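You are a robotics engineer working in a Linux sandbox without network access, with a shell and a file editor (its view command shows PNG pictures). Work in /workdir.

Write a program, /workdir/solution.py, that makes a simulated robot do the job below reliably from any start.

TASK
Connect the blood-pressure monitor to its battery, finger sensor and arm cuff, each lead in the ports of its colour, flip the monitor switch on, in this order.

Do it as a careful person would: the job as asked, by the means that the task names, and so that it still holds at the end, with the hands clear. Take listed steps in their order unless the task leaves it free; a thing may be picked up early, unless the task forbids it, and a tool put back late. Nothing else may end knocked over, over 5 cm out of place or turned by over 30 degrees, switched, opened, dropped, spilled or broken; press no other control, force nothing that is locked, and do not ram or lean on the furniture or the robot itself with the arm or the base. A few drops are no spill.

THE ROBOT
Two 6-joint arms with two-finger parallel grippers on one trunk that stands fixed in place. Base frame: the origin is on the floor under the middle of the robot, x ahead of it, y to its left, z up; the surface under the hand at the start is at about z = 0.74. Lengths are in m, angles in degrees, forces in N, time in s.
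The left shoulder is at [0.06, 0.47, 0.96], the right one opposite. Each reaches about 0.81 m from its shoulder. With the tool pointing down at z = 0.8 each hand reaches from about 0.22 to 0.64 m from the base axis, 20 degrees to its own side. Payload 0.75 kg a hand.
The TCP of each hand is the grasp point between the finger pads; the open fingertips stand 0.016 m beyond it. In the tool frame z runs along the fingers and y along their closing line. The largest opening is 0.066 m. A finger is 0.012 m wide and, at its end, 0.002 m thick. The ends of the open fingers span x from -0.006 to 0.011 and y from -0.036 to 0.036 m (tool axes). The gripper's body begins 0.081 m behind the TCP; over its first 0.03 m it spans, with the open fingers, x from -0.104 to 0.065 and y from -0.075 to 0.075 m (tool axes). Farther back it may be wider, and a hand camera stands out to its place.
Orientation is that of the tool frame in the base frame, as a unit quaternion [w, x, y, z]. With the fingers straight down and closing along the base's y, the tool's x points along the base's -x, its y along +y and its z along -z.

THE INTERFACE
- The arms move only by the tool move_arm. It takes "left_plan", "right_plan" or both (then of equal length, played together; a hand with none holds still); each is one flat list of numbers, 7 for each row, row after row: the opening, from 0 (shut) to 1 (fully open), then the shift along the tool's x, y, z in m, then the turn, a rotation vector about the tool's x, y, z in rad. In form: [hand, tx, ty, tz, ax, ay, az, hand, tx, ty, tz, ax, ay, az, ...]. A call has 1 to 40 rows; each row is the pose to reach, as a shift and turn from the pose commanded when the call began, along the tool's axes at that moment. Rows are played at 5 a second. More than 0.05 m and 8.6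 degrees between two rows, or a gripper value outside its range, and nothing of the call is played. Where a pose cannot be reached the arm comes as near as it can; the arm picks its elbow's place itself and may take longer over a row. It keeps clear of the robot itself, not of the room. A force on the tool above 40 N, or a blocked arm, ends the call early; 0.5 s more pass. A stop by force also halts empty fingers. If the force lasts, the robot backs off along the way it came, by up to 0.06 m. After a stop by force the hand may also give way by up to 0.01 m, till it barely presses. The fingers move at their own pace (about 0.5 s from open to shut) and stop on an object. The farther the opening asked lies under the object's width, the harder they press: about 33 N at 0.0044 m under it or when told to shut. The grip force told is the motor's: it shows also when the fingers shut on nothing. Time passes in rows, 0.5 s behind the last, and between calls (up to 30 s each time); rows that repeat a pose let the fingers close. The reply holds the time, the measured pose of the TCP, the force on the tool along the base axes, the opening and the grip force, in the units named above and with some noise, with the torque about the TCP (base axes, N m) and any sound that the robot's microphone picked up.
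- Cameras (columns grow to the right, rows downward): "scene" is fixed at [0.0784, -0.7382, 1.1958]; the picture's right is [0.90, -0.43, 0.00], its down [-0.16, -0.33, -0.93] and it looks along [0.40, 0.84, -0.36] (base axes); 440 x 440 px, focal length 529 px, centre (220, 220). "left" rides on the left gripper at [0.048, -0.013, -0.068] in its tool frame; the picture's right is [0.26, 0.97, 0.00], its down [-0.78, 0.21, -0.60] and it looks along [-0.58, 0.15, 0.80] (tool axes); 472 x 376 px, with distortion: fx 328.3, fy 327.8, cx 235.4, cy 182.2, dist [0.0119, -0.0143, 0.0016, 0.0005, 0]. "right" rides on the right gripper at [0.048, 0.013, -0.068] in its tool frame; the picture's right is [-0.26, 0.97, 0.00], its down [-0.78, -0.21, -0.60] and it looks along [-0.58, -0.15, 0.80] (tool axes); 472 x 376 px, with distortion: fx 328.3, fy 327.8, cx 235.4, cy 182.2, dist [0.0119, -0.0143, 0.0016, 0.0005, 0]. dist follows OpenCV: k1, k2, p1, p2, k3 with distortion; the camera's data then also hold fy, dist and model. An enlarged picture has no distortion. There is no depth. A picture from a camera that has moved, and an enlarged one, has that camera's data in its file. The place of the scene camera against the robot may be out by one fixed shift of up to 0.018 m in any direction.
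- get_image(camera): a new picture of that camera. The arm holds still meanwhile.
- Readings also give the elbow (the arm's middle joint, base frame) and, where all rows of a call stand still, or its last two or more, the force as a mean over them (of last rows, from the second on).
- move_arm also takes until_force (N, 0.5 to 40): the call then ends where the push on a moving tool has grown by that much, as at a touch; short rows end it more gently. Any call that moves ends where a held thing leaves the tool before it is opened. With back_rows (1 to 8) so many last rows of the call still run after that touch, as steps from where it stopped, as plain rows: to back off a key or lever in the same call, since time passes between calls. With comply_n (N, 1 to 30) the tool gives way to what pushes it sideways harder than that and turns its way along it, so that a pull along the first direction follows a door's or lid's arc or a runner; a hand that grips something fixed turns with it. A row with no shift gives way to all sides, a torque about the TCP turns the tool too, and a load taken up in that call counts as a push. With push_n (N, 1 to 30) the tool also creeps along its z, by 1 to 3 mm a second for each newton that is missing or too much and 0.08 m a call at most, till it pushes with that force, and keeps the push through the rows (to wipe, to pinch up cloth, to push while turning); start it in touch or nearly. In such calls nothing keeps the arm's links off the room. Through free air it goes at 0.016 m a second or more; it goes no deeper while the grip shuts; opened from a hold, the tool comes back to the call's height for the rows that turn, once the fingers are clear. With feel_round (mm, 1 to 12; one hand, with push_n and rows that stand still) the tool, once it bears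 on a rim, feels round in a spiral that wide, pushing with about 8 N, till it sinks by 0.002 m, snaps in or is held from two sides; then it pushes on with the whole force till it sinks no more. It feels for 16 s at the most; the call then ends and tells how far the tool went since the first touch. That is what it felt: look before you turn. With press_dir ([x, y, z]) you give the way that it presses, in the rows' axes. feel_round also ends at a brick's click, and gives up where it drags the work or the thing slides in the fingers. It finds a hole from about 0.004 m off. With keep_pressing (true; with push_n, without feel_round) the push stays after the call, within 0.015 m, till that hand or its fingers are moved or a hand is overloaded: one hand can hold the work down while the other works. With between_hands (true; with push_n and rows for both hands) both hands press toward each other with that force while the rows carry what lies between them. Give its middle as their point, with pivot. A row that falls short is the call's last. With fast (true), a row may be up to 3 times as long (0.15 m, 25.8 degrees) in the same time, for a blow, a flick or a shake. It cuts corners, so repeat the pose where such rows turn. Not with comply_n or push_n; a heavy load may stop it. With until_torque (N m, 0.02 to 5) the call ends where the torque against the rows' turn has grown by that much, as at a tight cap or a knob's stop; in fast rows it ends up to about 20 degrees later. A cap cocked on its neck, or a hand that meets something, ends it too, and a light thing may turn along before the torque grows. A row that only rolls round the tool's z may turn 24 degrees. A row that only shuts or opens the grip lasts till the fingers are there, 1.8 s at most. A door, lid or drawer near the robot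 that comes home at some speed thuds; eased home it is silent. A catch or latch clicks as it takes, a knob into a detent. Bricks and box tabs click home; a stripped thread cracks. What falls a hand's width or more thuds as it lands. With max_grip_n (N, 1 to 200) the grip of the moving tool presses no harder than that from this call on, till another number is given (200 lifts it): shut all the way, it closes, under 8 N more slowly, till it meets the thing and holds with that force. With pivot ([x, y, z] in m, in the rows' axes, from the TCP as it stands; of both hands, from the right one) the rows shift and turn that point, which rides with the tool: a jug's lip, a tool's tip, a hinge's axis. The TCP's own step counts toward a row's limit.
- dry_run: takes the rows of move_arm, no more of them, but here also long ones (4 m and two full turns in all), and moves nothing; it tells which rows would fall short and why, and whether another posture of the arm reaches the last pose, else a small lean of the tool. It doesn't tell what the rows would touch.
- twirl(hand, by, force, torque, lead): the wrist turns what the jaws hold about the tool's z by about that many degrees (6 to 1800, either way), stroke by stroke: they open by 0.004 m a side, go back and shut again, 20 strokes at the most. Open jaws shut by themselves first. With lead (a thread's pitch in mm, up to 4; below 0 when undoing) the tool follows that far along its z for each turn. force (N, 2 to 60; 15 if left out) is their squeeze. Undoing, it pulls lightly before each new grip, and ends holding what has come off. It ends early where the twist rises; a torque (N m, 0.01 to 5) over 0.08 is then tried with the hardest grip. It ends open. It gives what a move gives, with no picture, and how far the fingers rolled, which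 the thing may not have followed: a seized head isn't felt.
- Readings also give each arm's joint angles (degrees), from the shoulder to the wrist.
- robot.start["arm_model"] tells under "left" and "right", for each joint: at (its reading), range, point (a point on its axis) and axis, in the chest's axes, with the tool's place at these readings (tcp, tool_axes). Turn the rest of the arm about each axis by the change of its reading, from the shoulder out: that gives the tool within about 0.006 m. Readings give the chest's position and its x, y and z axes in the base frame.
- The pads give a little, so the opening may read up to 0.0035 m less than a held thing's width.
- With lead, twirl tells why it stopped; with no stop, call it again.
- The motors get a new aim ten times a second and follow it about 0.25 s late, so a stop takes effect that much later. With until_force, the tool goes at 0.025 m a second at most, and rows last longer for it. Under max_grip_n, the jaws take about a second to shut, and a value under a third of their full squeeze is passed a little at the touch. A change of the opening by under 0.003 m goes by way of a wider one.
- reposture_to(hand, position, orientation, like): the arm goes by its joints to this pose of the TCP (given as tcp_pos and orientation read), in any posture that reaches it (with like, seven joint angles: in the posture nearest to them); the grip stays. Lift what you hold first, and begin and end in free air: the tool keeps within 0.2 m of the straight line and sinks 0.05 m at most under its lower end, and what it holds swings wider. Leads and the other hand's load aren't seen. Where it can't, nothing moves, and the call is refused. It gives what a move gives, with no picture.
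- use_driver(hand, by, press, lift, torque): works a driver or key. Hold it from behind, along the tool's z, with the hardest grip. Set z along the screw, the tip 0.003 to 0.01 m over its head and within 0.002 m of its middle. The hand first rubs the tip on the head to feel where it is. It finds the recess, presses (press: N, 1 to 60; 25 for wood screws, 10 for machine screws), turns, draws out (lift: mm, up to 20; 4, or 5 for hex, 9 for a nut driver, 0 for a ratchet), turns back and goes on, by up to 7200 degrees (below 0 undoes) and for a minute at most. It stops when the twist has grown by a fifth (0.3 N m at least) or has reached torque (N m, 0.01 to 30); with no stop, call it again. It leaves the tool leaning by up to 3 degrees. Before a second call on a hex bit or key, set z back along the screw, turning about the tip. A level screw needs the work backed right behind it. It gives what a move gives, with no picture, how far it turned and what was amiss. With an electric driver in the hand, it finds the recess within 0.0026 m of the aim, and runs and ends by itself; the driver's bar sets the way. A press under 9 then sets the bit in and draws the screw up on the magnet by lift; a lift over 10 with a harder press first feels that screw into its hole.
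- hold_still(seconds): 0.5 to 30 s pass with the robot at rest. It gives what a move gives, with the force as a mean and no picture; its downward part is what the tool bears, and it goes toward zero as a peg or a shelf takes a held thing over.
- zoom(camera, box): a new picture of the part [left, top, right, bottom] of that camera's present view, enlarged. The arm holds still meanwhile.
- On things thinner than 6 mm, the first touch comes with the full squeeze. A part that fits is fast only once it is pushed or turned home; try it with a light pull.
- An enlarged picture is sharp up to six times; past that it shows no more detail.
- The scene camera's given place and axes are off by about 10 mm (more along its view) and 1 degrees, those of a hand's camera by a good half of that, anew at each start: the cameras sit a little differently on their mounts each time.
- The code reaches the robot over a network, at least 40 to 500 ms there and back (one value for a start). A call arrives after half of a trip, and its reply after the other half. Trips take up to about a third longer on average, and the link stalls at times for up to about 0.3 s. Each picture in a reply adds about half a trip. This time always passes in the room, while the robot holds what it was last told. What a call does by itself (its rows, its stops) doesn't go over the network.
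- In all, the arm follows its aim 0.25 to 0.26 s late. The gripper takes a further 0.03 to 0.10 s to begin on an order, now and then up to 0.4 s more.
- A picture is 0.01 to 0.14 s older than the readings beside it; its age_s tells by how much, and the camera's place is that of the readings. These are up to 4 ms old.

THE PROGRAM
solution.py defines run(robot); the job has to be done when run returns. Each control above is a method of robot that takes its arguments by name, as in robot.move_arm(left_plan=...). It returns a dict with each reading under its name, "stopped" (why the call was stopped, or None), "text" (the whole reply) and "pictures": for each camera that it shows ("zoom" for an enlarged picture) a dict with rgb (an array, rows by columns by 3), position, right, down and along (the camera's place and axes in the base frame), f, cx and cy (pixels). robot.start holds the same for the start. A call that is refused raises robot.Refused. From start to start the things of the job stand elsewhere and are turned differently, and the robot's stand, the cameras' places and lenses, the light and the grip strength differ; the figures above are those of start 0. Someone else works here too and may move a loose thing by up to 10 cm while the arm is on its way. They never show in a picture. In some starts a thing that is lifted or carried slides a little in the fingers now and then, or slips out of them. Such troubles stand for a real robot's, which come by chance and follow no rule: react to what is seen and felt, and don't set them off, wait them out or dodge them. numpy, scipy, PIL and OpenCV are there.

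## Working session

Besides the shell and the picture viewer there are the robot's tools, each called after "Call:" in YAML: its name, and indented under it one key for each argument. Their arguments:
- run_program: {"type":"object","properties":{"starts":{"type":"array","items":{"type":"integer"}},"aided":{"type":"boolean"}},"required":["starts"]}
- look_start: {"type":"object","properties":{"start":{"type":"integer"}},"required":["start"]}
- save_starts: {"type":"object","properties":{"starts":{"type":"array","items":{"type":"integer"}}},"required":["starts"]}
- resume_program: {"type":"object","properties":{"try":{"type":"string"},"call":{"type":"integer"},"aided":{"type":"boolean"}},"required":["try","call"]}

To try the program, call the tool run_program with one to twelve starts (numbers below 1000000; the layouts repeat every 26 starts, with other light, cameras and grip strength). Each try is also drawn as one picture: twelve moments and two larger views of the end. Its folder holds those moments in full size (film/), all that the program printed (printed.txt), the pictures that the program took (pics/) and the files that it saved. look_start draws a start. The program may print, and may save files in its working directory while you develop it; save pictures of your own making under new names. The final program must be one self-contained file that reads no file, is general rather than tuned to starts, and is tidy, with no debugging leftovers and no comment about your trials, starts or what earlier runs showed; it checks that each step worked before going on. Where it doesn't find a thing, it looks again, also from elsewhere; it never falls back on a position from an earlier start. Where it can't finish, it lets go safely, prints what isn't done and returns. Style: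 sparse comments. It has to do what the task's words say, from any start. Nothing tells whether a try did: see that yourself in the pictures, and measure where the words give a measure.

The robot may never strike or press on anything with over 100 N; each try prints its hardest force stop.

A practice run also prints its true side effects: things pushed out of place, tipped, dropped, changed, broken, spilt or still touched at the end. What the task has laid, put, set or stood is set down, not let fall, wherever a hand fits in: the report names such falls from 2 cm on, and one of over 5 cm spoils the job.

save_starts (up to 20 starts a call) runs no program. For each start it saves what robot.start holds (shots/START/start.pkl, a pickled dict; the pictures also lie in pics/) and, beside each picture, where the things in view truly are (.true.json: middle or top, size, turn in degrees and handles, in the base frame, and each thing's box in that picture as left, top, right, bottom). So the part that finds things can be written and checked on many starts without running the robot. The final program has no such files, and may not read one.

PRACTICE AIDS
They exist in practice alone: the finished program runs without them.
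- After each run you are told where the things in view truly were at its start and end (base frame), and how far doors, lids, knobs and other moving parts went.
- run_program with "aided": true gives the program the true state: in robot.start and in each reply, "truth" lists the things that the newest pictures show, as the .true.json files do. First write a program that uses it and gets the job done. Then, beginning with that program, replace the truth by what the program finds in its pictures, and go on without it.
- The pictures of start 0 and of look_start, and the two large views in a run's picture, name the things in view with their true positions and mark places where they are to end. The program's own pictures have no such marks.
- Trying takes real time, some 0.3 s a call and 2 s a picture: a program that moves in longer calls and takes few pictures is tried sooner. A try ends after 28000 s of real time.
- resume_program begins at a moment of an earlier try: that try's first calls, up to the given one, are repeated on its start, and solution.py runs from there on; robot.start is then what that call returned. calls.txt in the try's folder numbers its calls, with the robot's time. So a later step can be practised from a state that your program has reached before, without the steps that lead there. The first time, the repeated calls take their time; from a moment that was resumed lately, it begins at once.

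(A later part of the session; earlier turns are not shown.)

```bash
cd /workdir; cat dev/lib_vision.py; cat dev/lib_hand.py
```

```text
def sample(image, uv):
    return map_coordinates(image, [uv[..., 1], uv[..., 0]], order=1, mode="nearest")


def inside(view, uv, margin=3):
    h, w = view.rgb.shape[:2]
    return (uv[..., 0] > margin) & (uv[..., 0] < w - 1 - margin) & (uv[..., 1] > margin) & (uv[..., 1] < h - 1 - margin)


def soften(r, strongly):
    """Residuals reshaped so that stray edges weigh little."""
    return np.sign(r) * np.sqrt(np.log1p(r * r) if strongly else 2 * np.hypot(1, r) - 2)


def falling_edges(image, uv, normals, span):
    """Where the image falls most steeply along each normal, and how steeply."""
    s = np.arange(-span, span + 0.01, 0.25)
    profiles = sample(image, uv[:, None] + normals[:, None] * s[None, :, None])
    slope = -4 * gaussian_filter1d(profiles, 3, axis=1, order=1, mode="nearest")
    best = (slope * (1 - 0.4 * (s / span) ** 2)).argmax(1)
    return uv + normals * s[best][:, None], slope[np.arange(len(uv)), best]


def outward(view, points, tangents, away):
    uv = view.pixels(points)
    t = unit(view.pixels(points + 1e-4 * tangents) - uv)
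    n = np.c_[t[:, 1], -t[:, 0]]
    return uv, n * np.sign(((view.pixels(points + 1e-4 * away) - uv) * n).sum(1))[:, None]


def seek(view, image, hidden, outline, centre, reach):
    """The ray to an outline's middle, after shifting the outline to where it fits the picture best."""
    scale = view.f / np.linalg.norm(centre - view.p)
    uv, normals = outward(view, *outline)
    r = np.arange(-reach, reach + 1e-4, 0.0006)
    shifts = np.stack(np.meshgrid(r, r), -1).reshape(-1, 1, 2)
    within, beyond = (uv + scale * (shifts + d * normals) for d in (-0.0009, 0.0009))
    seen = inside(view, beyond) & (sample(hidden, beyond) < 0.5) & (sample(hidden, within) < 0.5)
    step = np.tanh((sample(image, within) - sample(image, beyond)) / 0.3)
    best = ((step * seen).sum(1) / (seen.sum(1) + 0.2 * len(uv))).argmax()
    return unit(view.rays(view.pixels(centre) + scale * shifts[best])[0])


def finger_corners(gap, side):
    """Outline of a fingertip in the tool frame: outer edge, tip, inner edge."""
    c = np.array([[11.9, 8.2, 0.4], [8.8, 1.75, 15.4], [8.6, 0.0, 15.4], [-1.0, -0.1, 15.1], [-8.2, 1.9, -4.9]]) * 1e-3
    c[:, 1] = side * (c[:, 1] + gap / 2)
    return c


def finger_outline(gap):
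    points, tangents, away = [], [], []
    for side in (-1, 1):
        c = finger_corners(gap, side)
        for a, b in ((c[0], c[1]), (c[2], c[3]), (c[3], c[4])):
            p = a + (b - a) * np.linspace(0.12, 0.88, 10)[:, None]
            points.append(p)
            tangents.append(np.tile(unit(b - a), (10, 1)))
            away.append(p - (c[0] + c[4]) / 2)
    return np.vstack(points), np.vstack(tangents), np.vstack(away)


def fit_mount(view, gap):
    """The camera's true place on the gripper, from the fingertips in a view given in the tool frame."""
    grey = cv2.GaussianBlur(view.rgb.astype(np.float32).mean(2), (0, 0), 1.0)
    points, tangents, away = finger_outline(gap)
    _, normals = outward(view, points, tangents, away)
    r = np.arange(-0.021, 0.022, 0.0015)
    shifts = np.stack(np.meshgrid(r, r, r), -1).reshape(-1, 3)
    C = (points[::2] - shifts[:, None] - view.p) @ view.R
    uv = C[..., :2] / C[..., 2:] * view.f + view.K[:2, 2]
    log = np.log(grey + 10)
    contrast = np.clip(sample(log, uv + 4 * normals[::2]) - sample(log, uv - 4 * normals[::2]), -0.7, 0.7)
    x = np.r_[shifts[contrast.mean(1).argmax()], 0, 0, 0]

    def placed(x):
        return view.moved(rot(x[3:]), x[:3])

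    for span in (8, 4, 3):
        uv, normals = outward(placed(x), points, tangents, away)
        edges, steep = falling_edges(-grey, uv, normals, span)
        ok = steep > 0.4 * np.median(steep)
        fit = least_squares(lambda x: np.r_[((placed(x).pixels(points) - edges) * normals).sum(1) * ok / 0.3,
                                            x[:3] / 0.007, x[3:] / 0.007], x, loss="soft_l1", x_scale=1e-3)
        x = fit.x
    return placed(x), float(np.mean(ok & (np.abs(fit.fun[:len(ok)]) < 2)))


PLUGS = {"black": (0.007, 0.00275, 0.0095), "blue": (0.0065, 0.00175, 0.014), "orange": (0.0075, 0.0032, 0.030)}
HALF_BODY, SLEEVE = 0.013, 0.012


def tint(view, colour):
    """About 1 on the colour, about 0 on the bare table."""
    rgb = cv2.GaussianBlur(view.rgb.astype(np.float32), (0, 0), 0.7) / view.white
    r, g, b = rgb[..., 0], rgb[..., 1], rgb[..., 2]
    if colour == "blue":
        return (b - r) / (b + r + 0.15) / 0.6
    if colour == "orange":
        return (r - b) / (b + r + 0.15) / 0.7
    top = rgb.max(2)
    small = cv2.resize(top, None, fx=0.125, fy=0.125, interpolation=cv2.INTER_AREA)
    size = int(view.f / 200) * 2 + 5
    level = cv2.morphologyEx(small, cv2.MORPH_CLOSE, np.ones((size, size), np.uint8))
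    level = cv2.resize(cv2.blur(level, (3, 3)), top.shape[::-1])
    return (1 - top / np.maximum(level, 0.4)) / 0.7 - np.clip(2 * (top - rgb.min(2)) / (top + 0.2) - 0.5, 0, 1)


def covered(view, colour):
    """Where the fingers or a lead of another colour hide the scene."""
    others = np.any([tint(view, c) > 0.45 for c in ("blue", "orange") if c != colour], axis=0)
    return np.maximum(view.finger_mask(), cv2.dilate(others.astype(np.float32), np.ones((3, 3), np.uint8)))


def across(axis):
    side = unit(np.cross(UP, axis))
    return side, np.cross(axis, side)


def plug_outline(view, colour, centre, axis):
    """Points on the silhouette of a plug's body, with tangents and outward directions."""
    radius = PLUGS[colour][0]
    eye = view.p - centre
    along = eye @ axis
    toward = unit(eye - along * axis)
    side = np.cross(axis, toward)
    graze = np.arccos(min(radius / np.linalg.norm(eye - along * axis), 0.99))
    points, tangents, away = [], [], []
    for sign in (-1, 1):
        out = np.cos(graze) * toward + sign * np.sin(graze) * side
        for s in np.linspace(-0.85, 0.85, 10) * HALF_BODY:
            points.append(centre + s * axis + radius * out)
            tangents.append(axis)
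            away.append(out)
    for end in (-1, 1):
        faces_eye = end * along > HALF_BODY
        arc = np.linspace(graze + 0.1, 2 * np.pi - graze - 0.1, 14) if faces_eye else np.linspace(-graze + 0.1, graze - 0.1, 14)
        for a in arc:
            out = np.cos(a) * toward + np.sin(a) * side
            if faces_eye and abs(np.sin(a)) * radius < (0.0045 if end < 0 else PLUGS[colour][1] + 0.0005):
                continue
            points.append(centre + end * HALF_BODY * axis + radius * out)
            tangents.append(np.cross(axis, out))
            away.append(end * axis)
    return np.array(points), np.array(tangents), np.array(away)


def fit_plug(view, colour, centre, axis, spans=(0.004, 0.002, 0.001, 0.001), slack=0.02, pitch_slack=0.05):
    """Refine a plug's middle and axis on the edges of its body; also gives the share of edges that fit."""
    image, hidden = tint(view, colour), covered(view, colour)
    centre0, axis0 = centre, axis
    for span in spans:
        scale = view.f / np.linalg.norm(centre - view.p)
        points, tangents, away = plug_outline(view, colour, centre, axis)
        uv, normals = outward(view, points, tangents, away)
        edges, steep = falling_edges(image, uv, normals, max(span * scale, 2))
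        seen = inside(view, uv) & (sample(hidden, uv) + sample(hidden, edges) < 0.5)
        ok = seen & (steep > 0.05) & (sample(image, edges - normals * max(2, 0.001 * scale)) > 0.55)
        if ok.sum() < 8:
            return centre, axis, 0.0
        turns, local = np.array(across(axis)), points - centre

        def misfit(x):
            R = rot(x[3:] @ turns)
            off = ((view.pixels(centre + x[:3] + local @ R.T) - edges) * normals).sum(1)[ok]
            return np.r_[off / max(0.0001 * scale, 0.3), (centre + x[:3] - centre0) / slack,
                         ((R @ axis)[2] - axis0[2]) / pitch_slack, x[4] / 0.3]

        fit = least_squares(misfit, np.zeros(5), loss="soft_l1", x_scale=[1e-3] * 3 + [0.05] * 2, max_nfev=15)
        centre, axis = centre + fit.x[:3], rot(fit.x[3:] @ turns) @ axis
    return centre, axis, float((np.abs(fit.fun[:ok.sum()]) < 2.5).sum() / max(seen.sum(), 0.6 * len(seen)))


def refind_plug(view, colour, centre, axis, reach):
    ray = seek(view, tint(view, colour), covered(view, colour), plug_outline(view, colour, centre, axis), centre, reach)
    return fit_plug(view, colour, view.p + ray * np.linalg.norm(centre - view.p), axis, (0.002, 0.002, 0.001, 0.001))


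def plug_template(colour):
    """Spots (along, sideways) round a lying plug, and the weight of its colour at each."""
    radius, _, pin = PLUGS[colour]
    body = [(s, t, 1 / 15) for s in np.linspace(-0.009, 0.009, 5) for t in (-0.004, 0, 0.004)]
    tail = [(s, 0, 0.12) for s in (-0.018, -0.023, -0.028, -0.033)]
    flank = [(s, t * (radius + 0.005), -0.1) for s in np.linspace(-0.012, 0.012, 4) for t in (-1, 1)]
    neck = [(s, t * 0.008, -0.08) for s in (-0.024, 0.022) for t in (-1, 1)]
    nose = [(s, 0, -0.12) for s in (0.024, 0.028, 0.032, 0.036)]
    return np.array(body + tail + flank + neck + nose)


def find_plugs(view, colour, about=None):
    """Plugs lying on the table in a whole picture: (score, middle, axis), best first."""
    radius = PLUGS[colour][0]
    crossed = covered(view, colour) - view.finger_mask()
    image = np.clip(tint(view, colour) * 2 - 0.5, 0, 1) * (1 - covered(view, colour))
    thick = cv2.distanceTransform((image + crossed > 0.5).astype(np.uint8), cv2.DIST_L2, 5)
    v, u = np.nonzero((thick > 3) & (cv2.dilate(image, np.ones((5, 5), np.uint8)) > 0.5))
    if not len(u):
        return []
    spots = view.on_level(np.c_[u, v], TABLE + radius)
    size = thick[v, u] * ((spots - view.p) @ view.R[:, 2]) / view.f / radius
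    spots = spots[(size > 0.6) & (size < 1.6) & (spots[:, 0] > 0.16) & (spots[:, 0] < 0.56) & (np.abs(spots[:, 1] - 0.02) < 0.41)]
    spots = np.unique(np.round(spots / 0.0015), axis=0) * 0.0015
    if not len(spots):
        return []
    template = plug_template(colour)
    yaws = np.radians(np.arange(0, 360, 7.5)) if about is None else about + np.radians(np.arange(-30, 31, 5))
    scores = []
    for yaw in yaws:
        offsets = template[:, :1] * heading(yaw) + template[:, 1:2] * heading(yaw + np.pi / 2)
        uv = view.pixels(spots[:, None] + offsets).reshape(len(spots), -1, 2)
        scores.append(sample(image, uv) @ template[:, 2] + 0.6 * sample(crossed, uv) @ np.maximum(template[:, 2], 0))
    scores, found, tried, taken = np.array(scores), [], [], []
    for i in np.argsort(-scores.max(0)):
        score = float(scores[:, i].max())
        if score < 1.0 or len(tried) > 7:
            break
        if any(np.linalg.norm(spots[i] - c) < 0.012 for c in tried):
            continue
        tried.append(spots[i])
        centre, axis, share = fit_plug(view, colour, spots[i], heading(yaws[scores[:, i].argmax()]))
        if score + share > 2.05 and abs(centre[2] - TABLE) < 0.03 and all(np.linalg.norm(spots[i] - s) > 0.028 for s in taken):
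            taken.append(spots[i])
            found.append((score + share, centre, axis))
    return sorted(found, key=lambda f: -f[0])


RING = 0.014


def ring_tint(view, colour):
    if colour != "black":
        return tint(view, colour)
    return -np.log(cv2.GaussianBlur(view.rgb.astype(np.float32).max(2), (0, 0), 0.8) + 8)


def circle(centre, normal, radius, count=90):
    a = np.arange(count) * 2 * np.pi / count
    side, top = across(normal)
    out = np.cos(a)[:, None] * side + np.sin(a)[:, None] * top
    return centre + radius * out, np.cross(normal, out), out


def fit_ring(view, colour, centre, normal, spans=(0.004, 0.002, 0.001), turn_slack=0.3, slack=0.05, depth_slack=0.05):
    """Refine a port's middle and inward direction on the rim of its coloured ring."""
    image, hidden = ring_tint(view, colour), covered(view, colour)
    centre0, normal0 = centre, normal
    for span in spans:
        scale = view.f / np.linalg.norm(centre - view.p)
        points, tangents, away = circle(centre, normal, RING)
        uv, normals = outward(view, points, tangents, away)
        edges, steep = falling_edges(image, uv, normals, max(span * scale, 2))
        ok = inside(view, uv) & (sample(hidden, uv) < 0.5) & (steep > 0.02)
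        if ok.sum() < 15:
            return centre, normal, 0.0
        rays, turns = view.rays(edges[ok]), np.array(across(normal))

        def misfit(x):
            c, n = centre + x[:3], rot(x[3:] @ turns) @ normal
            hits = view.p + rays * ((c - view.p) @ n / (rays @ n))[:, None]
            off = np.linalg.norm(hits - c, axis=1) - RING
            return np.r_[soften(off / max(0.00005, 0.25 / scale), span <= 0.001), (c - centre0) / slack,
                         (c - centre0) @ normal0 / depth_slack, turns @ (n - normal0) / [turn_slack, min(turn_slack, 0.03)]]

        fit = least_squares(misfit, np.zeros(5), x_scale=[1e-3] * 3 + [0.05] * 2, max_nfev=25)
        centre, normal = centre + fit.x[:3], rot(fit.x[3:] @ turns) @ normal
    return centre, normal, float((np.abs(fit.fun[:ok.sum()]) < soften(2.5, span <= 0.001)).sum() / len(ok))


def find_rings(view, colour, near, normal, reach):
    """Ports of a colour within reach of a guess, on an upright face: (share of rim seen, middle, inward)."""
    side, top = across(normal)
    a, b = np.meshgrid(np.arange(-reach - 0.025, reach + 0.025, 0.001), np.arange(-0.09, 0.09, 0.001))
    wall = near + a[..., None] * side + b[..., None] * top
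    uv = view.pixels(wall).reshape(*a.shape, 2)
    seen = (inside(view, uv, 0) & (sample(view.finger_mask(), uv) < 0.5)).astype(np.float32)
    flat = sample(ring_tint(view, colour), uv).astype(np.float32)
    x, y = np.meshgrid(np.arange(-26, 27), np.arange(-26, 27))
    d, peaks = np.hypot(x, y), []

    def mean(kernel):
        kernel = kernel.astype(np.float32) / kernel.sum()
        share = cv2.filter2D(seen, -1, kernel, borderType=cv2.BORDER_CONSTANT)
        return np.where(share > 0.45, cv2.filter2D(flat * seen, -1, kernel, borderType=cv2.BORDER_CONSTANT)
                        / np.maximum(share, 0.1), np.nan)

    sectors = [np.abs(wrap(np.arctan2(y, x) - k * np.pi / 3)) < np.pi / 6 for k in range(6)]
    for r in (11, 12.5, 14, 16, 18):
        steps = np.array([mean(s & (d > 0.55 * r) & (d < 0.9 * r)) - mean(s & (d > 1.1 * r) & (d < 1.35 * r))
                          for s in sectors])
        known = np.isfinite(steps).sum(0)
        score = np.nansum(np.clip(steps, -0.4, 0.4), 0) / np.maximum(known, 5)
        for i, j in zip(*np.nonzero((score > 0.15) & (score == cv2.dilate(score, np.ones((15, 15)))))):
            peaks.append((score[i, j], view.p + (wall[i, j] - view.p) * RING / (r * 0.001)))
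    found, tried = [], []
    for _, guess in sorted(peaks, key=lambda p: -p[0]):
        if len(tried) > 7 or any(np.linalg.norm(unit(guess - view.p) - t) < 0.015 for t in tried):
            continue
        tried.append(unit(guess - view.p))
        centre, inward, share = fit_ring(view, colour, guess, normal, turn_slack=0.15)
        rim = view.pixels(circle(centre, inward, 1.25 * RING)[0])
        around = np.median([sample(view.rgb[..., k].astype(np.float32), rim) for k in range(3)], axis=1) / view.white
        plain = np.ptp(around) < 0.3 * around.max() and abs(centre[2] - near[2]) < 0.035
        if share > 0.5 and plain and all(np.linalg.norm(centre - c) > 0.03 for _, c, _ in found):
            found.append((share - 3 * abs(centre[2] - near[2]), centre, inward))
    return sorted(found, key=lambda f: -f[0])


def refind_ring(view, colour, centre, normal, reach, **slacks):
    ray = seek(view, ring_tint(view, colour), covered(view, colour), circle(centre, normal, RING, 60), centre, reach)
    return fit_ring(view, colour, view.p + ray * ((centre - view.p) @ normal) / (ray @ normal), normal, **slacks)


def held_axis(tilt):
    """In the tool frame, the axis of a level plug held with the tool at this tilt."""
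    return np.array([-np.cos(tilt), 0.0, np.sin(tilt)])


def rims(colour, centre, tilt):
    """Points round the rear and the front rim of a held plug's body, and their outward directions."""
    a, axis, side = np.arange(60) * np.pi / 30, held_axis(tilt), np.array([0.0, 1.0, 0.0])
    out = np.tile(np.cos(a)[:, None] * side + np.sin(a)[:, None] * np.cross(axis, side), (2, 1))
    return centre + (HALF_BODY - 0.0003) * np.repeat([-1, 1], len(a))[:, None] * axis + PLUGS[colour][0] * out, out


def rear_drop(view, colour, centre, tilt):
    """How far the rear of a held plug has sunk or risen from its known place in the fingers."""
    p, R, _ = view.hand
    image, hidden = ring_tint(view, colour), covered(view, colour)
    view = view.moved(R.T, -R.T @ p)
    points, out = (a[:60] for a in rims(colour, centre, tilt))
    shown = (unit(view.p - points) * out).sum(1) < 0
    drops = np.arange(-0.008, 0.0081, 0.0002)
    moved = points[shown] + drops[:, None, None] * held_axis(tilt + np.pi / 2)
    within, beyond = (view.pixels(moved + d * out[shown]).reshape(len(drops), -1, 2) for d in (-0.0006, 0.0006))
    seen = inside(view, beyond) & (sample(hidden, beyond) + sample(hidden, within) < 0.5)
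    step = np.tanh((sample(image, within) - sample(image, beyond)) / 0.3)
    return drops[((step * seen).sum(1) / (seen.sum(1) + 5) - 10 * np.abs(drops)).argmax()]


def fit_held(view, colour, centre, tilt):
    """Refine a plug between the fingers, in the tool frame; also gives the share of each rim that fits."""
    p, R, _ = view.hand
    image, hidden = ring_tint(view, colour), covered(view, colour)
    view = view.moved(R.T, -R.T @ p)
    sight, scale = unit((centre - view.p) * [1, 0, 1]), view.f / np.linalg.norm(centre - view.p)
    x, end = np.r_[centre, tilt], np.repeat([-1, 1], 60)
    for span in (0.0012, 0.0008, 0.0005):
        points, out = rims(colour, x[:3], x[3])
        uv, normals = outward(view, points, np.cross(held_axis(x[3]), out), out)
        edges, steep = falling_edges(image, uv, normals, span * scale)
        shown = (end * (unit(view.p - points) * out).sum(1) > 0) & inside(view, uv) & (sample(hidden, uv) < 0.5)
        ok = shown & (steep > 0.015) & (np.linalg.norm(edges - uv, axis=1) < 0.95 * span * scale)

        def misfit(x):
            off = ((view.pixels(rims(colour, x[:3], x[3])[0]) - edges) * normals).sum(1) * ok
            return np.r_[off / (0.0001 * scale), (x[:3] - centre) / 0.0005, (x[3] - tilt) / 0.02]

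        def placed(u):
            return np.r_[centre + u[0] * np.cross(sight, [0, 1, 0]) + [0, u[1], 0], tilt + u[2]]

        start = [(x[:3] - centre) @ np.cross(sight, [0, 1, 0]), x[1] - centre[1], x[3] - tilt]
        fit = least_squares(lambda u: misfit(placed(u)), start, loss="cauchy", x_scale=[1e-3, 1e-3, 0.05], max_nfev=20)
        x = placed(fit.x)
    good = ok & (np.abs(fit.fun[:len(ok)]) < 2.5)
    return x[:3], x[3], good.reshape(2, -1).sum(1) / np.maximum(shown.reshape(2, -1).sum(1), 6)


ROCKER = np.array([0.0107, 0.016, 0.0036])


def blobs(mask):
    outlines = cv2.findContours(mask.astype(np.uint8), cv2.RETR_EXTERNAL, cv2.CHAIN_APPROX_NONE)[0]
    return [c[:, 0] for c in sorted(outlines, key=cv2.contourArea, reverse=True)]


def find_rocker(view, height, yaw):
    """The green rocker: the middle of its top, its axes, and how far along it the "I" lies."""
    rgb = cv2.GaussianBlur(view.rgb.astype(np.float32), (0, 0), 0.7) / view.white
    green = (rgb[..., 1] - rgb[..., [0, 2]].max(2)) / (rgb[..., 1] + 0.1)
    fits = (fit_rocker(view, green > least, height, yaw) for least in (0.2, 0.24, 0.28, 0.16))
    return next((f for f in fits if f), None)


def fit_rocker(view, green, height, yaw):
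    outlines = blobs(green)
    if not outlines:
        return None
    uv = outlines[0].astype(float)
    if len(uv) < 50 or not inside(view, uv).all():
        return None
    a = np.arange(36) * np.pi / 18
    ways = np.c_[np.cos(a), np.sin(a)]
    corners = np.array([[i, j, m] for i in (-1, 1) for j in (-1, 1) for m in (-1, 1)]) * (ROCKER - 0.0008)

    def axes(x):
        return rot(UP * x[3]) @ rot([x[4], x[5], 0])

    def misfit(x):
        extent = (view.pixels(x[:3] + corners @ axes(x).T) @ ways.T).max(0)
        off = (extent - (uv @ ways.T).max(0) - 0.5) * np.linalg.norm(x[:3] - view.p) / view.f + 0.0008
        return np.r_[off, 0.002 * x[5]]

    fit = least_squares(misfit, np.r_[view.on_level(uv.mean(0)[None], height)[0], yaw, 0, 0], x_scale=[1e-3] * 3 + [0.05] * 3)
    if np.std(fit.fun) > 0.0005:
        return None
    R = axes(fit.x)
    top = fit.x[:3] + ROCKER[2] * R[:, 2]
    face = cv2.erode(cv2.fillConvexPoly(np.zeros(green.shape, np.uint8), cv2.convexHull(outlines[0]), 1), np.ones((5, 5)))
    marks = [(view.on_level(m, top[2]) - top) @ R[:, 1] for m in blobs(face & (view.rgb[..., 0] > view.white[0]))[:2]]
    return top, R, min(marks, key=np.ptp).mean() if len(marks) == 2 else None


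class Hand(Arm):
    """An arm with its camera; views come in the base frame as the joint readings give it."""

    def __init__(self, robot, side):
        super().__init__(robot, side)
        self.sign = 1 if side == "left" else -1
        self.nominal = self.mount = View(robot.start["pictures"][side]).moved(self.R.T, -self.R.T @ self.p)
        self.white = np.full(3, 128.0)
        self.high = self.kin.inverse([0.29, 0.24 * self.sign, 0.97], attitude(0, 0), self.q)[0]
        self.low = self.kin.inverse([0.28, 0.27 * self.sign, 0.85], attitude(-0.7 * self.sign, 0.95),
                                    np.r_[self.high[0], 0.7, 1.6, 0, -0.6, 0])[0]

    def rise(self, y=None):
        """Take up the lookout, fingers down."""
        if self.q[4] < 0:
            self.move(*self.kin.forward(self.low)[:2])
            self.reposture(self.high)
        p, R, _ = self.kin.forward(self.high)
        p[1] = p[1] if y is None else y
        if np.linalg.norm(p - self.p) > 0.02 or self.opening < 1:
            self.opening = 1.0
            self.move(p, R)

    def stoop(self):
        """Take up the posture for work near the table, with the wrist bent upward."""
        if self.q[4] > 0:
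            self.rise()
            self.reposture(self.low)

    def ease(self, p, R):
        """How far the elbow stays bent at a low pose, in radians; 0 where it is out of reach."""
        path = self.line(p, R, 0.03, self.low)
        return path[-1][2] if path and path[-1][1] < 1.15 else 0.0

    def placed(self, picture):
        view = View(picture)
        R = view.R @ self.nominal.R.T
        p = view.p - R @ self.nominal.p
        view.p, view.R = p + R @ self.mount.p, R @ self.mount.R
        view.hand, view.white = (p, R, self.gap + 0.0015 * (self.opening < 0.01)), self.white
        return view

    def look(self):
        return self.placed(self.robot.get_image(camera=self.side)["pictures"][self.side])

    def look_at(self, point, width):
        whole = self.mount.moved(self.R, self.p)
        h, w = whole.rgb.shape[:2]
        size = np.array([1, h / w]) * np.clip(width * whole.f / np.linalg.norm(point - whole.p), w / 5.5, w)
        corner = np.clip(whole.pixels(point)[0] - size / 2, 0, [w, h] - size)
        box = np.round(np.r_[corner, corner + size]).astype(int).tolist()
        return self.placed(self.robot.zoom(camera=self.side, box=box)["pictures"]["zoom"])

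    def calibrate(self):
        view = self.look()
        self.white = np.median(view.rgb[:120, 140:330].reshape(-1, 3), axis=0) + 1
        view.p, view.R = self.nominal.p, self.nominal.R
        self.mount, share = fit_mount(view, self.gap)
        return share > 0.75
```

```bash
cd /workdir; cat dev/main.py; cat dev/rec.py
```

```text
TILT = np.radians(45)
LEADS = {"black": "battery", "blue": "finger sensor", "orange": "arm cuff"}
LOOKOUTS = (0.26, 0.08, -0.08, -0.26)
PORT_HEIGHT = TABLE + 0.045
EASY = 0.85


class PortLost(Failed):
    pass


def facing(axis, tilt=TILT, roll=0.0):
    """Tool axes for a plug that points along the axis."""
    return rot(axis * roll) @ rot(UP * yaw_of(axis)) @ rot([0, -np.arcsin(axis[2]), 0]) @ attitude(0, tilt)


def level(axis):
    return heading(yaw_of(axis))


def grasp_point(colour, centre, axis):
    return centre - 0.0045 * axis + (0.0185 - PLUGS[colour][0]) * across(axis)[1]


def ease_at(hand, centre, axis, roll=0.0):
    return hand.ease(centre - 0.0045 * axis + 0.011 * UP, facing(axis, roll=roll))


class Port:
    def __init__(self, colour, centre):
        self.colour, self.centre, self.axis, self.taken = colour, centre, heading(0), False

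    def roll(self, hand):
        """Rolling the hand about the plug, toward its shoulder, spares a stretched arm."""
        return -0.26 * hand.sign * (ease_at(hand, self.centre - 0.012 * self.axis, self.axis) < 1.15)

    def ease(self, hand):
        return ease_at(hand, self.centre - 0.012 * self.axis, self.axis, self.roll(hand))

    def measure(self, hand, taken):
        """Close looks with the open hand, till the whole ring shows straight ahead."""
        centre, axis, asides = self.centre, level(self.axis), [0.045, -0.045]
        for back in (0.105, 0.085, 0.085, 0.085, 0.085):
            hand.move(centre - back * axis + 0.06 * UP, facing(axis))
            found = [f for f in find_rings(hand.look(), self.colour, centre, axis, 0.07)
                     if all(abs(f[1][1] - p.centre[1]) > 0.05 for p in taken)]
            if not found and not asides:
                break
            if not found:
                centre = self.centre + asides.pop() * across(axis)[0]
                continue
            _, guess, inward = max(found, key=lambda f: f[0] - 3 * np.linalg.norm(f[1] - centre))
            place, inward, share = refind_ring(hand.look_at(guess, 0.06), self.colour, guess, level(inward), 0.003,
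                                               spans=(0.004, 0.003, 0.002, 0.001))
            note('port', place * 1e3, inward * 57.3, round(share, 2))  #D
            if share < 0.6 or inward[0] < 0.75 or abs(inward[2]) > 0.17:
                centre = np.array([centre[0], guess[1], centre[2]])
            elif share > 0.8 and np.linalg.norm(place - centre) < 0.03 and inward @ axis > np.cos(0.15):
                self.centre, self.axis = place, inward
                return
            else:
                centre, axis = place, level(inward)
        raise PortLost("port not seen")

    def track(self, view, reach, depth_slack=0.00002):
        centre, _, share = refind_ring(view, self.colour, self.centre, self.axis, reach, spans=(0.002, 0.001, 0.001),
                                       turn_slack=0.002, depth_slack=depth_slack)
        note('track', (centre - self.centre) * 1e3, round(share, 2))  #D
        seen = share > 0.14 and abs((centre - self.centre) @ self.axis) < 0.015
        if seen:
            self.centre = centre
        return seen


class Plug:
    """A plug in a hand; its middle and tilt are in the tool frame."""

    def __init__(self, hand, colour, centre, axis):
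        self.hand, self.colour = hand, colour
        self.radius, _, self.pin = PLUGS[colour]
        self.centre, axis = hand.R.T @ (centre - hand.p) * [1, 0, 1], hand.R.T @ axis
        self.tilt = np.arctan2(axis[2], -axis[0])
        self.trail = [(hand.p, hand.R)]

    def tip(self):
        return self.centre + (HALF_BODY + self.pin) * held_axis(self.tilt)

    def held(self):
        return self.hand.gap > 2 * self.radius - 0.004

    def look(self, refit_over=np.inf):
        """A picture past the plug, after making sure that it still sits as it was gripped."""
        hand = self.hand
        if not self.held() or hand.gap > 2 * self.radius + 0.0005:
            raise Failed("plug not gripped cleanly")
        view = hand.look_at(hand.p + hand.R @ self.centre + 0.003 * UP, 0.06)
        drop = rear_drop(view, self.colour, self.centre, self.tilt)
        note('drop', round(drop * 1e3, 1), round(hand.gap * 1e3, 1))  #D
        if abs(drop) > 0.0022:
            raise Failed("plug slid in the fingers")
        if abs(drop) >= refit_over:
            centre, tilt, shares = fit_held(view, self.colour, self.centre, self.tilt)
            note('held', centre * 1e3, round(np.degrees(tilt), 1), (shares * 100).astype(int))  #D
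            if min(shares) > 0.4:
                self.centre, self.tilt = centre, tilt
        p, R, _ = view.hand
        view.load = p + rims(self.colour, self.centre, self.tilt)[0] @ R.T
        return view

    def offset(self, port):
        """How deep the pin's tip is in the port, and how far it is off its axis."""
        off = self.hand.p + self.hand.R @ self.tip() - port.centre
        return off @ port.axis, off - (off @ port.axis) * port.axis

    def carry(self, p, R=None):
        self.hand.move(p, R, step=0.015)
        self.trail.append((self.hand.p, self.hand.R))

    def line_up(self, port):
        """Stand off the port with the wrist already set for the entry; gives each joint's way in."""
        hand, R = self.hand, facing(port.axis, self.tilt, port.roll(self.hand))
        path = hand.line(port.centre + 0.003 * port.axis - R @ self.tip(), R, 0.02)
        if path is None:
            raise Failed("port out of reach")
        q = path[-1]
        way = np.sign(np.linalg.solve(hand.kin.forward(q)[2], np.r_[port.axis, 0, 0, 0]))
        for _ in range(4):
            p, R, J = hand.kin.forward(q)
            q[:3] += np.linalg.solve(J[:3, :3], port.centre - 0.05 * port.axis - p - R @ self.tip())
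        hand.move(*hand.kin.forward(q)[:2], step=0.01)
        return way

    def approach(self, port, way):
        if not port.track(self.look(refit_over=0.0012), 0.016, 0.003):
            raise PortLost("port lost from sight")
        for back, reach in ((0.034, 0.01), (0.02, 0.005)):
            self.hand.engage(self.tip(), port.centre - back * port.axis, port.axis, way)
            seen = port.track(self.look(), reach, 0.002 if back > 0.03 else 0.00002)
            note('aim', round(self.offset(port)[0] * 1e3, 1), self.offset(port)[1] * 1e3)  #D
        if not seen:
            raise PortLost("port lost from sight")

    def feed(self, port, way):
        """Steer the pin into the hole in small steps, till it is in or bears on something."""
        hand, looks, behind = self.hand, [-0.0015, -0.0045, -0.01], 0.0
        for _ in range(32):
            if looks and self.offset(port)[0] > looks[-1]:
                looks.pop()
                port.track(self.look(), 0.003)
            depth, aside = self.offset(port)
            note('  feed', round(depth * 1e3, 1), aside * 1e3, round(behind * 1e3, 1), hand.force)  #D
            if depth > 0.0045 or behind > 0.002:
                return depth > -0.004
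            if depth > -0.002 and np.linalg.norm(aside) > 0.003:
                return False
            step = np.clip(-0.2 * depth, 0.0008, 0.003)
            hand.creep(self.tip(), step * port.axis - 0.6 * aside, port.axis, way)
            behind = max(0.85 * behind + min(step + depth - self.offset(port)[0], 0.001), 0)
        return False

    def feel(self, port):
        """Feel round for a hole that the pin has just missed."""
        hand, depth = self.hand, self.offset(port)[0]
        if depth > 0.0045:
            return False
        hand.relax()
        r = hand.play([hand.qc] * 3, push_n=6, feel_round=3, press_dir=held_axis(self.tilt).tolist())
        note('  FEEL', round(self.offset(port)[0] * 1e3, 1), self.offset(port)[1] * 1e3, hand.heard, r['stopped'][28:70])  #D
        return self.offset(port)[0] > depth + 0.0015

    def seat(self, port, way):
        """Press along the pin's axis, harder wherever it stalls, till it snaps home."""
        hand, R = self.hand, self.hand.R
        depth, step, force = self.offset(port)[0], 0.002, 2.0
        for _ in range(40):
            if "snap" in hand.heard or force > (22 if depth > 0.0045 else 8) or depth > self.pin + 0.008:
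                break
            reply = hand.lean(hand.p + step * port.axis, R, way, force * port.axis)
            gain, depth = self.offset(port)[0] - depth, self.offset(port)[0]
            note('  push', round(force), round(depth * 1e3, 1), self.offset(port)[1] * 1e3, hand.force, hand.heard, 'STOP' if reply['stopped'] else '')  #D
            force += 3 * (gain < 0.001)
            step = np.clip(gain + 0.0005, 0.001, 0.003)
        return "snap" in hand.heard

    def insert(self, port):
        hand = self.hand
        for attempt in range(3):
            way = self.line_up(port)
            hand.heard = ""
            try:
                self.approach(port, way)
                port.taken = self.feed(port, way) and (self.seat(port, way)
                                                       or attempt > 0 and self.feel(port) and self.seat(port, way))
            finally:
                hand.relax()
                if not port.taken:
                    note('MISS', self.colour)  #D
                    hand.move(hand.p - max(self.offset(port)[0] + 0.03, 0.005) * port.axis, step=0.004, touching=True)
            if port.taken:
                return
        raise Failed("plug would not go home")

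    def put_back(self):
        if self.held():
            for p, R in self.trail[:0:-1]:
                self.hand.move(p, R, step=0.015, touching=True)
            self.set_down(*self.trail[0])

    def set_down(self, p, R):
        self.hand.move(p + 0.008 * UP, R, step=0.008, touching=True)
        self.hand.move(p - 0.001 * UP, R, step=0.004, touching=True)
        self.hand.relax()


def let_go(hand):
    hand.grip(0.028)
    hand.move(hand.p - 0.025 * level(hand.R[:, 2]) + 0.045 * UP, step=0.012, touching=True)


def sight(hand, colour, centre, axis, side):
    """Find a plug again from close by; side tells which of two is meant: 1 the left one, -1 the right one."""
    aim, asides = centre, [0.05, -0.05]
    for _ in range(5):
        hand.move(aim - 0.078 * axis + 0.062 * UP, facing(axis))
        found = [f[1:] for f in find_plugs(hand.look(), colour, yaw_of(axis)) if np.linalg.norm(f[1] - centre) < 0.14][:2]
        note('plugs', *[((f[0] * 1e3).astype(int).tolist(), int(np.degrees(yaw_of(f[1])))) for f in found])  #D
        if found:
            place, way = max(found, key=lambda f: side * f[0][1] if side else -np.linalg.norm(f[0] - centre))
            if np.linalg.norm((place - aim)[:2]) < (0.03 if len(found) > abs(side) else 0.018):
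                return refind_plug(hand.look_at(place, 0.06), colour, place, way, 0.004)
            aim, axis = np.r_[place[:2], centre[2]], level(way)
        elif asides:
            aim = centre + asides.pop() * across(axis)[0]
    raise Failed("plug not seen")


def pick(hand, colour, centre, axis, side):
    hand.opening = 1.0
    centre, axis, share = sight(hand, colour, centre, axis, side)
    for k in range(5):
        note('plug', hand.R.T @ (centre - hand.p) * 1e3, hand.R.T @ axis * 57.3, round(share, 2), hand.force)  #D
        if share < 0.35:
            raise Failed("plug not clear")
        goal = grasp_point(colour, centre, axis)
        if k == 4 or k > 1 and np.linalg.norm(goal - hand.p) < 0.002:
            break
        hand.opening = (0.03 if k else 0.042) / MAX_GAP
        if k == 0:
            hand.move(goal + 0.02 * UP - 0.01 * axis, facing(level(axis)), 0.01)
        elif k == 1:
            hand.move(goal + 0.004 * UP, facing(axis), 0.005, touching=True)
        if k:
            hand.settle(goal)
            if hand.bearing():
                hand.relax()
        centre, axis, share = refind_plug(hand.look_at(centre, 0.065), colour, centre, axis, 0.007 if k else 0.014)
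    plug = Plug(hand, colour, centre, axis)
    note('lying', plug.centre * 1e3, round(np.degrees(plug.tilt), 1))  #D
    if hand.grip(0)["stopped"]:
        hand.grip(0)
    return plug


def footprint(centre, axis, behind, ahead, half_width):
    a, b = np.meshgrid(np.arange(-behind, ahead, 0.003), np.arange(-half_width, half_width, 0.003))
    return centre + a.reshape(-1, 1) * axis + b.reshape(-1, 1) * across(axis)[0]


class Job:
    def __init__(self, robot):
        self.hands = [Hand(robot, "left"), Hand(robot, "right")]
        self.ports = {colour: [] for colour in LEADS}
        self.near = dict.fromkeys(LEADS, 0.0)

    def lookout(self, y):
        hand, other = self.hands if y > 0 else self.hands[::-1]
        other.rise()
        hand.rise(y - 0.04 * hand.sign)
        return hand.look()

    def clear_hands(self):
        for hand in self.hands:
            hand.rise()

    def take(self, hand):
        self.hands[hand.sign > 0].rise()
        hand.stoop()

    def prepare(self):
        self.clear_hands()
        for hand in self.hands:
            for y in (0.24, 0.18, 0.12):
                hand.rise(y * hand.sign)
                if hand.calibrate():
                    break
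        self.survey(LEADS)

    def survey(self, colours):
        views = [self.lookout(y) for y in LOOKOUTS]
        for colour in colours:
            rings = [f for y, view in zip(LOOKOUTS, views)
                     for f in find_rings(view, colour, np.array([0.52, y, PORT_HEIGHT]), heading(0), 0.13)]
            note(colour, *[(float(round(f[0], 2)), (f[1] * 1e3).astype(int).tolist()) for f in rings])  #D
            ports = self.taken(colour)
            for _, centre, _ in sorted(rings, key=lambda f: -f[0]):
                if all(abs(centre[1] - p.centre[1]) > 0.065 for p in ports):
                    ports.append(Port(colour, centre))
            self.ports[colour] = sorted(ports[:2], key=lambda p: -p.centre[1])
            plugs = max((self.lying(view, colour) for view in views), key=len)
            if plugs:
                self.near[colour] = np.mean([c[1] for c, _ in plugs])

    def taken(self, colour):
        return [p for p in self.ports[colour] if p.taken]

    def monitor_ports(self):
        """The ports of the three colours that stand closest together."""
        if not all(self.ports.values()):
            raise PortLost("port not found")
        return min(itertools.product(*self.ports.values()), key=lambda t: np.ptp([p.centre[1] for p in t]))

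    def lying(self, view, colour):
        found = find_plugs(view, colour)[:2 - len(self.taken(colour))]
        return sorted(((np.r_[c[:2], TABLE + 0.007], level(a)) for _, c, a in found), key=lambda f: -f[0][1])

    def loose_plugs(self, colour):
        """A view of the lead's loose plugs, and their places from left to right."""
        best, places = (None, []), [self.near[colour] + d for d in (0, 0.05, -0.05)] + list(LOOKOUTS)
        for k, y in enumerate(np.clip(places, -0.3, 0.3)):
            view = self.lookout(y)
            found = self.lying(view, colour)
            note('loose', colour, round(y, 2), *[((c * 1e3).astype(int).tolist(), int(np.degrees(yaw_of(a)))) for c, a in found])  #D
            if len(found) > len(best[1]):
                best = view, found
            if len(best[1]) + len(self.taken(colour)) == 2 or best[1] and k == 2:
                break
        if not best[1]:
            raise Failed("plug not found")
        self.near[colour] = np.mean([c[1] for c, _ in best[1]])
        return best

    def free_spot(self, view, colour, centre, aim, hands):
        """A clear place near the aim, and a heading, at which all these hands can grip a plug."""
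        clutter = np.any([tint(view, c) > 0.5 for c in LEADS if c != colour], axis=0) * (1 - view.finger_mask())
        others = [c for _, c, _ in find_plugs(view, colour) if np.linalg.norm((c - centre)[:2]) > 0.02]
        spots = []
        for dx, dy, yaw in itertools.product(np.arange(-0.04, 0.041, 0.02), np.arange(-0.02, 0.021, 0.01), (0.35, 0.55, 0.1)):
            spot, axis = np.array([aim[0] + dx, aim[1] + dy, centre[2]]), heading(yaw)
            crowd = sum(max(0.055 - abs((spot - c) @ across(axis)[0]), 0) for c in others if abs(c[0] - spot[0]) < 0.07)
            cost = 0.3 * abs(dx) + abs(dy) + 0.02 * abs(yaw - 0.35) + 2 * crowd
            spots.append((cost + 0.3 * sample(clutter, view.pixels(footprint(spot, axis, 0.03, 0.03, 0.022))).mean(), spot, axis))
        for _, spot, axis in sorted(spots, key=lambda s: s[0]):
            if all(ease_at(hand, spot, axis) > EASY + 0.1 for hand in hands):
                return spot, axis
        raise Failed("no place for the plug")

    def move_plug(self, view, colour, centre, axis, side, aim, wanted):
        """Lay a plug near the aim, where the wanted hand can get at it."""
        hand = max(self.hands, key=lambda h: min(ease_at(h, centre, axis), ease_at(h, np.r_[aim, centre[2]], heading(0.35))))
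        spot, way = self.free_spot(view, colour, centre, aim, {hand, wanted})
        note('move', hand.side, spot * 1e3, round(np.degrees(yaw_of(way))))  #D
        self.take(hand)
        plug = pick(hand, colour, centre, axis, side)
        try:
            goal, R = hand.p + spot - centre, facing(way, plug.tilt)
            plug.carry(hand.p + 0.025 * UP)
            plug.carry(goal + 0.025 * UP, R)
            plug.set_down(goal, R)
        except Failed:
            plug.put_back()
            raise
        finally:
            let_go(hand)
        self.near[colour] = spot[1]

    def stow(self, regardless=False):
        """Lay the cuff lead's plugs before their monitor port, where the other leads will not hang over them."""
        for _ in range(5):
            try:
                view, plugs = self.loose_plugs("orange")
                port = self.monitor_ports()[2]
                rings = find_rings(view, "orange", port.centre, heading(0), 0.08)
                y = (rings[0][1] if rings else port.centre)[1]
                note('stow', round(y, 3))  #D
                if len(plugs) == 2 and (regardless or plugs[0][0][1] < y + 0.015):
                    self.move_plug(view, "orange", *plugs[0], 1, (0.39, y + 0.035), self.hands[0])
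                    regardless = False
                elif plugs[-1][0][1] < y - 0.045 or ease_at(self.hands[1], *plugs[-1]) < EASY + 0.1:
                    self.move_plug(view, "orange", *plugs[-1], -1, (0.40, y - 0.022), self.hands[1])
                else:
                    return
            except Failed as error:
                note('FAILED stow', error)  #D
                continue

    def connect_end(self, colour):
        ports = [p for p in self.ports[colour] if not p.taken]
        view, plugs = self.loose_plugs(colour)
        crossing = (tint(view, "orange") > 0.5).astype(float)
        if colour != "orange" and any(sample(crossing, view.pixels(footprint(*p, 0.022, 0.013, 0.01))).mean() > 0.05 for p in plugs):
            note('CROSSED')  #D
            self.stow(regardless=True)
            view, plugs = self.loose_plugs(colour)
        side, (centre, axis) = 0, plugs[0]
        port = min(ports, key=lambda p: np.linalg.norm(p.centre - centre))
        if len(plugs) == 2:
            # First the end that need not pass the other plug, else the one with the shorter way.
            k = min((0, 1), key=lambda k: np.linalg.norm(ports[k].centre - plugs[k][0])
                    + ((ports[k].centre[1] - plugs[1 - k][0][1]) * (1 - 2 * k) < 0))
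            side, port, (centre, axis) = 1 - 2 * k, ports[k], plugs[k]
            self.near[colour] = plugs[1 - k][0][1]
        hand = max(self.hands, key=lambda h: min(port.ease(h), ease_at(h, centre, axis)) + 0.01 * port.ease(h))
        if port.ease(hand) < EASY - 0.2 or ease_at(hand, centre, axis) < EASY:
            hand = max(self.hands, key=port.ease)
            if ease_at(hand, centre, axis) < EASY:
                return self.move_plug(view, colour, centre, axis, side, (0.39, 0.04), hand)
        self.take(hand)
        port.measure(hand, self.taken(colour))
        plug = pick(hand, colour, centre, axis, side)
        try:
            plug.carry(hand.p + 0.033 * UP)
            plug.look(refit_over=0)
            if abs(hand.p[1] - port.centre[1]) > 0.07:
                lane = min(hand.p[0], *(p.centre[0] - 0.115 for ports in self.ports.values() for p in ports))
                height = hand.p[2] + 0.028 * (colour == "orange")
                plug.carry([lane, hand.p[1], height])
                plug.carry([lane, port.centre[1], height], facing(level(port.axis)))
            plug.insert(port)
        except Failed:
            plug.put_back()
            raise
        finally:
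            let_go(hand)

    def connect(self, colour):
        for _ in range(9):
            note('==', colour)  #D
            try:
                if len(self.ports[colour]) < 2:
                    raise PortLost("port not found")
                self.connect_end(colour)
            except Failed as error:
                note('FAILED', colour, error)  #D
                if isinstance(error, PortLost):
                    self.survey([colour])
            if len(self.taken(colour)) == 2:
                return
        raise Failed(f"the {colour} lead would not go in")

    def find_switch(self):
        ports = self.monitor_ports()
        axis = level(sum(p.axis for p in ports))
        guess = np.mean([p.centre for p in ports], axis=0) + 0.04 * axis + 0.13 * UP
        self.clear_hands()
        hand = self.hands[int(guess[1] < 0.14)]
        for aside in (-0.06, 0.0, -0.12, 0.06):
            target = guess + aside * across(axis)[0]
            way = level(target - hand.kin.points[0])
            hand.move(target - 0.12 * way + 0.10 * UP, attitude(yaw_of(way), 0.55))
            found = find_rocker(hand.look(), guess[2], yaw_of(axis))
            if found:
                return hand, found[0], found[1]
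        raise Failed("switch not found")

    def flip_switch(self):
        hand, top, R = self.find_switch()
        way = level(top - hand.kin.points[0])
        pose, finger = attitude(yaw_of(way), TILT), np.array([0.0087, 0, 0.0154])

        def observe():
            found = find_rocker(hand.look_at(top, 0.075), top[2], yaw_of(R[:, 0]))
            note('rocker', found and (found[0] * 1e3, found[1][2] * 57.3, found[2]))  #D
            return found if found and found[2] else None

        def stand_over():
            for back, up in ((0.035, 0.06), (0.045, 0.08), (0.025, 0.05)):
                hand.move(top - back * way + up * UP, pose, 0.01)
                if found := observe():
                    return found
            raise Failed("switch not clear")

        top, R, mark = stand_over()
        if R[2, 1] * mark < 0:
            return True
        hand.grip(0)
        try:
            spot = top + np.sign(mark) * 0.0105 * R[:, 1]
            hand.move(spot + 0.022 * UP - pose @ finger, pose, 0.008)
            top, R, _ = observe() or (top, R, mark)
            spot, hand.heard = top + np.sign(mark) * 0.0105 * R[:, 1], ""
            for down in np.arange(-0.009, 0.016, 0.003):
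                hand.move(spot - down * UP - pose @ finger, pose, 0.004, touching=True)
                note('  press', round(down, 3), (hand.p + hand.R @ finger - spot) * 1e3, hand.force, hand.heard)  #D
                if "click" in hand.heard or hand.force[2] > 22:
                    break
        finally:
            hand.move(hand.p + 0.03 * UP, pose, 0.012, touching=True)
            hand.grip(MAX_GAP)
        top, R, mark = stand_over()
        return R[2, 1] * mark < 0

    def switch_on(self):
        for _ in range(4):
            try:
                if self.flip_switch():
                    return
            except Failed as error:
                note('FAILED switch', error)  #D
                continue
        raise Failed("the switch is not seen to be on")


def run(robot):
    job = Job(robot)
    left = [f"{colour} lead to the {device}" for colour, device in LEADS.items()] + ["monitor switch"]
    try:
        job.prepare()
        for colour in LEADS:
            if colour == "blue":
                job.stow()
            job.connect(colour)
            left.pop(0)
        job.switch_on()
        left.pop(0)
        note('taken ALL')  #D
    except (Failed, robot.Refused) as error:
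        print(f"Not done: {', '.join(left)} ({error})")
    job.clear_hands()

# ---- dev only ----
import pickle, glob, traceback
REPLAY = HOOK = None
def last(cls):
    import gc
    return [o for o in gc.get_objects() if isinstance(o, cls)]
def _pack(r):
    r = dict(r); r['pictures'] = {k: dict(v, rgb=cv2.imencode('.png', np.asarray(v['rgb']))[1]) for k, v in r.get('pictures', {}).items()}
    return r
def _unpack(r):
    r = dict(r); r['pictures'] = {k: dict(v, rgb=cv2.imdecode(v['rgb'], 1)) for k, v in r.get('pictures', {}).items()}
    return r
class Rec:
    def __init__(s, robot, old=None, n=0):
        s.robot, s.old, s.n, s.log, s.Refused = robot, old, n, [], getattr(robot, 'Refused', RuntimeError)
        s.start = _unpack(old['start']) if old else robot.start
        s.truth = s.start.get('truth')
    def __getattr__(s, name):
        def call(**kw):
            i = len(s.log)
            if i < s.n:
                nm, _, r = s.old['log'][i]
                if nm != name: raise SystemExit(f'replay differs at {i+1}: {nm} / {name}')
                if isinstance(r, str): s.log.append((name, kw, r)); raise s.Refused(r)
                r = _unpack(r)
            else:
                global HOOK
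                if HOOK:
                    import sys
                    h, HOOK = HOOK, None
                    f, names = sys._getframe(), {}
                    while f: names = {**f.f_locals, **names}; names.update({type(v).__name__: v for v in f.f_locals.values()}); f = f.f_back
                    h(names); s.robot = None; raise RuntimeError('hook done')
                if s.robot is None: raise SystemExit('end of record')
                try: r = getattr(s.robot, name)(**kw)
                except s.Refused as e: s.log.append((name, kw, str(e))); raise
            s.log.append((name, kw, _pack(r)))
            if r.get('pictures') and r.get('truth'): s.truth = r['truth']
            return r
        return call
_run = run
def run(robot):
    global REC
    np.set_printoptions(precision=1, suppress=True, linewidth=200)
    old, n = None, 0
    if REPLAY:
        old, n = pickle.load(open(glob.glob(f'/workdir/runs/{REPLAY[0]}/rec.pkl')[0], 'rb')), REPLAY[1]
    REC = Rec(robot, old, n)
    try: _run(REC)
    except SystemExit: pass
    except Exception: print(traceback.format_exc()[-900:] if 'hook done' not in traceback.format_exc() else '')
    finally:
        if robot is not None: pickle.dump(dict(start=_pack(REC.start), log=REC.log), open('rec.pkl', 'wb'))
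NOTES = []
def note(*a): NOTES.append(f'{len(REC.log):3d} ' + ' '.join(str(x) for x in a))
_run2 = run
def run(robot):
    try: _run2(robot)
    finally:
        if robot is not None:
            open('notes.txt', 'w').write('\n'.join(NOTES) + '\n')
            if not REPLAY: print('\n'.join(l for l in NOTES if any(k in l for k in ('FAILED', 'taken', 'FEEL', 'MISS', 'CROSSED'))))
```

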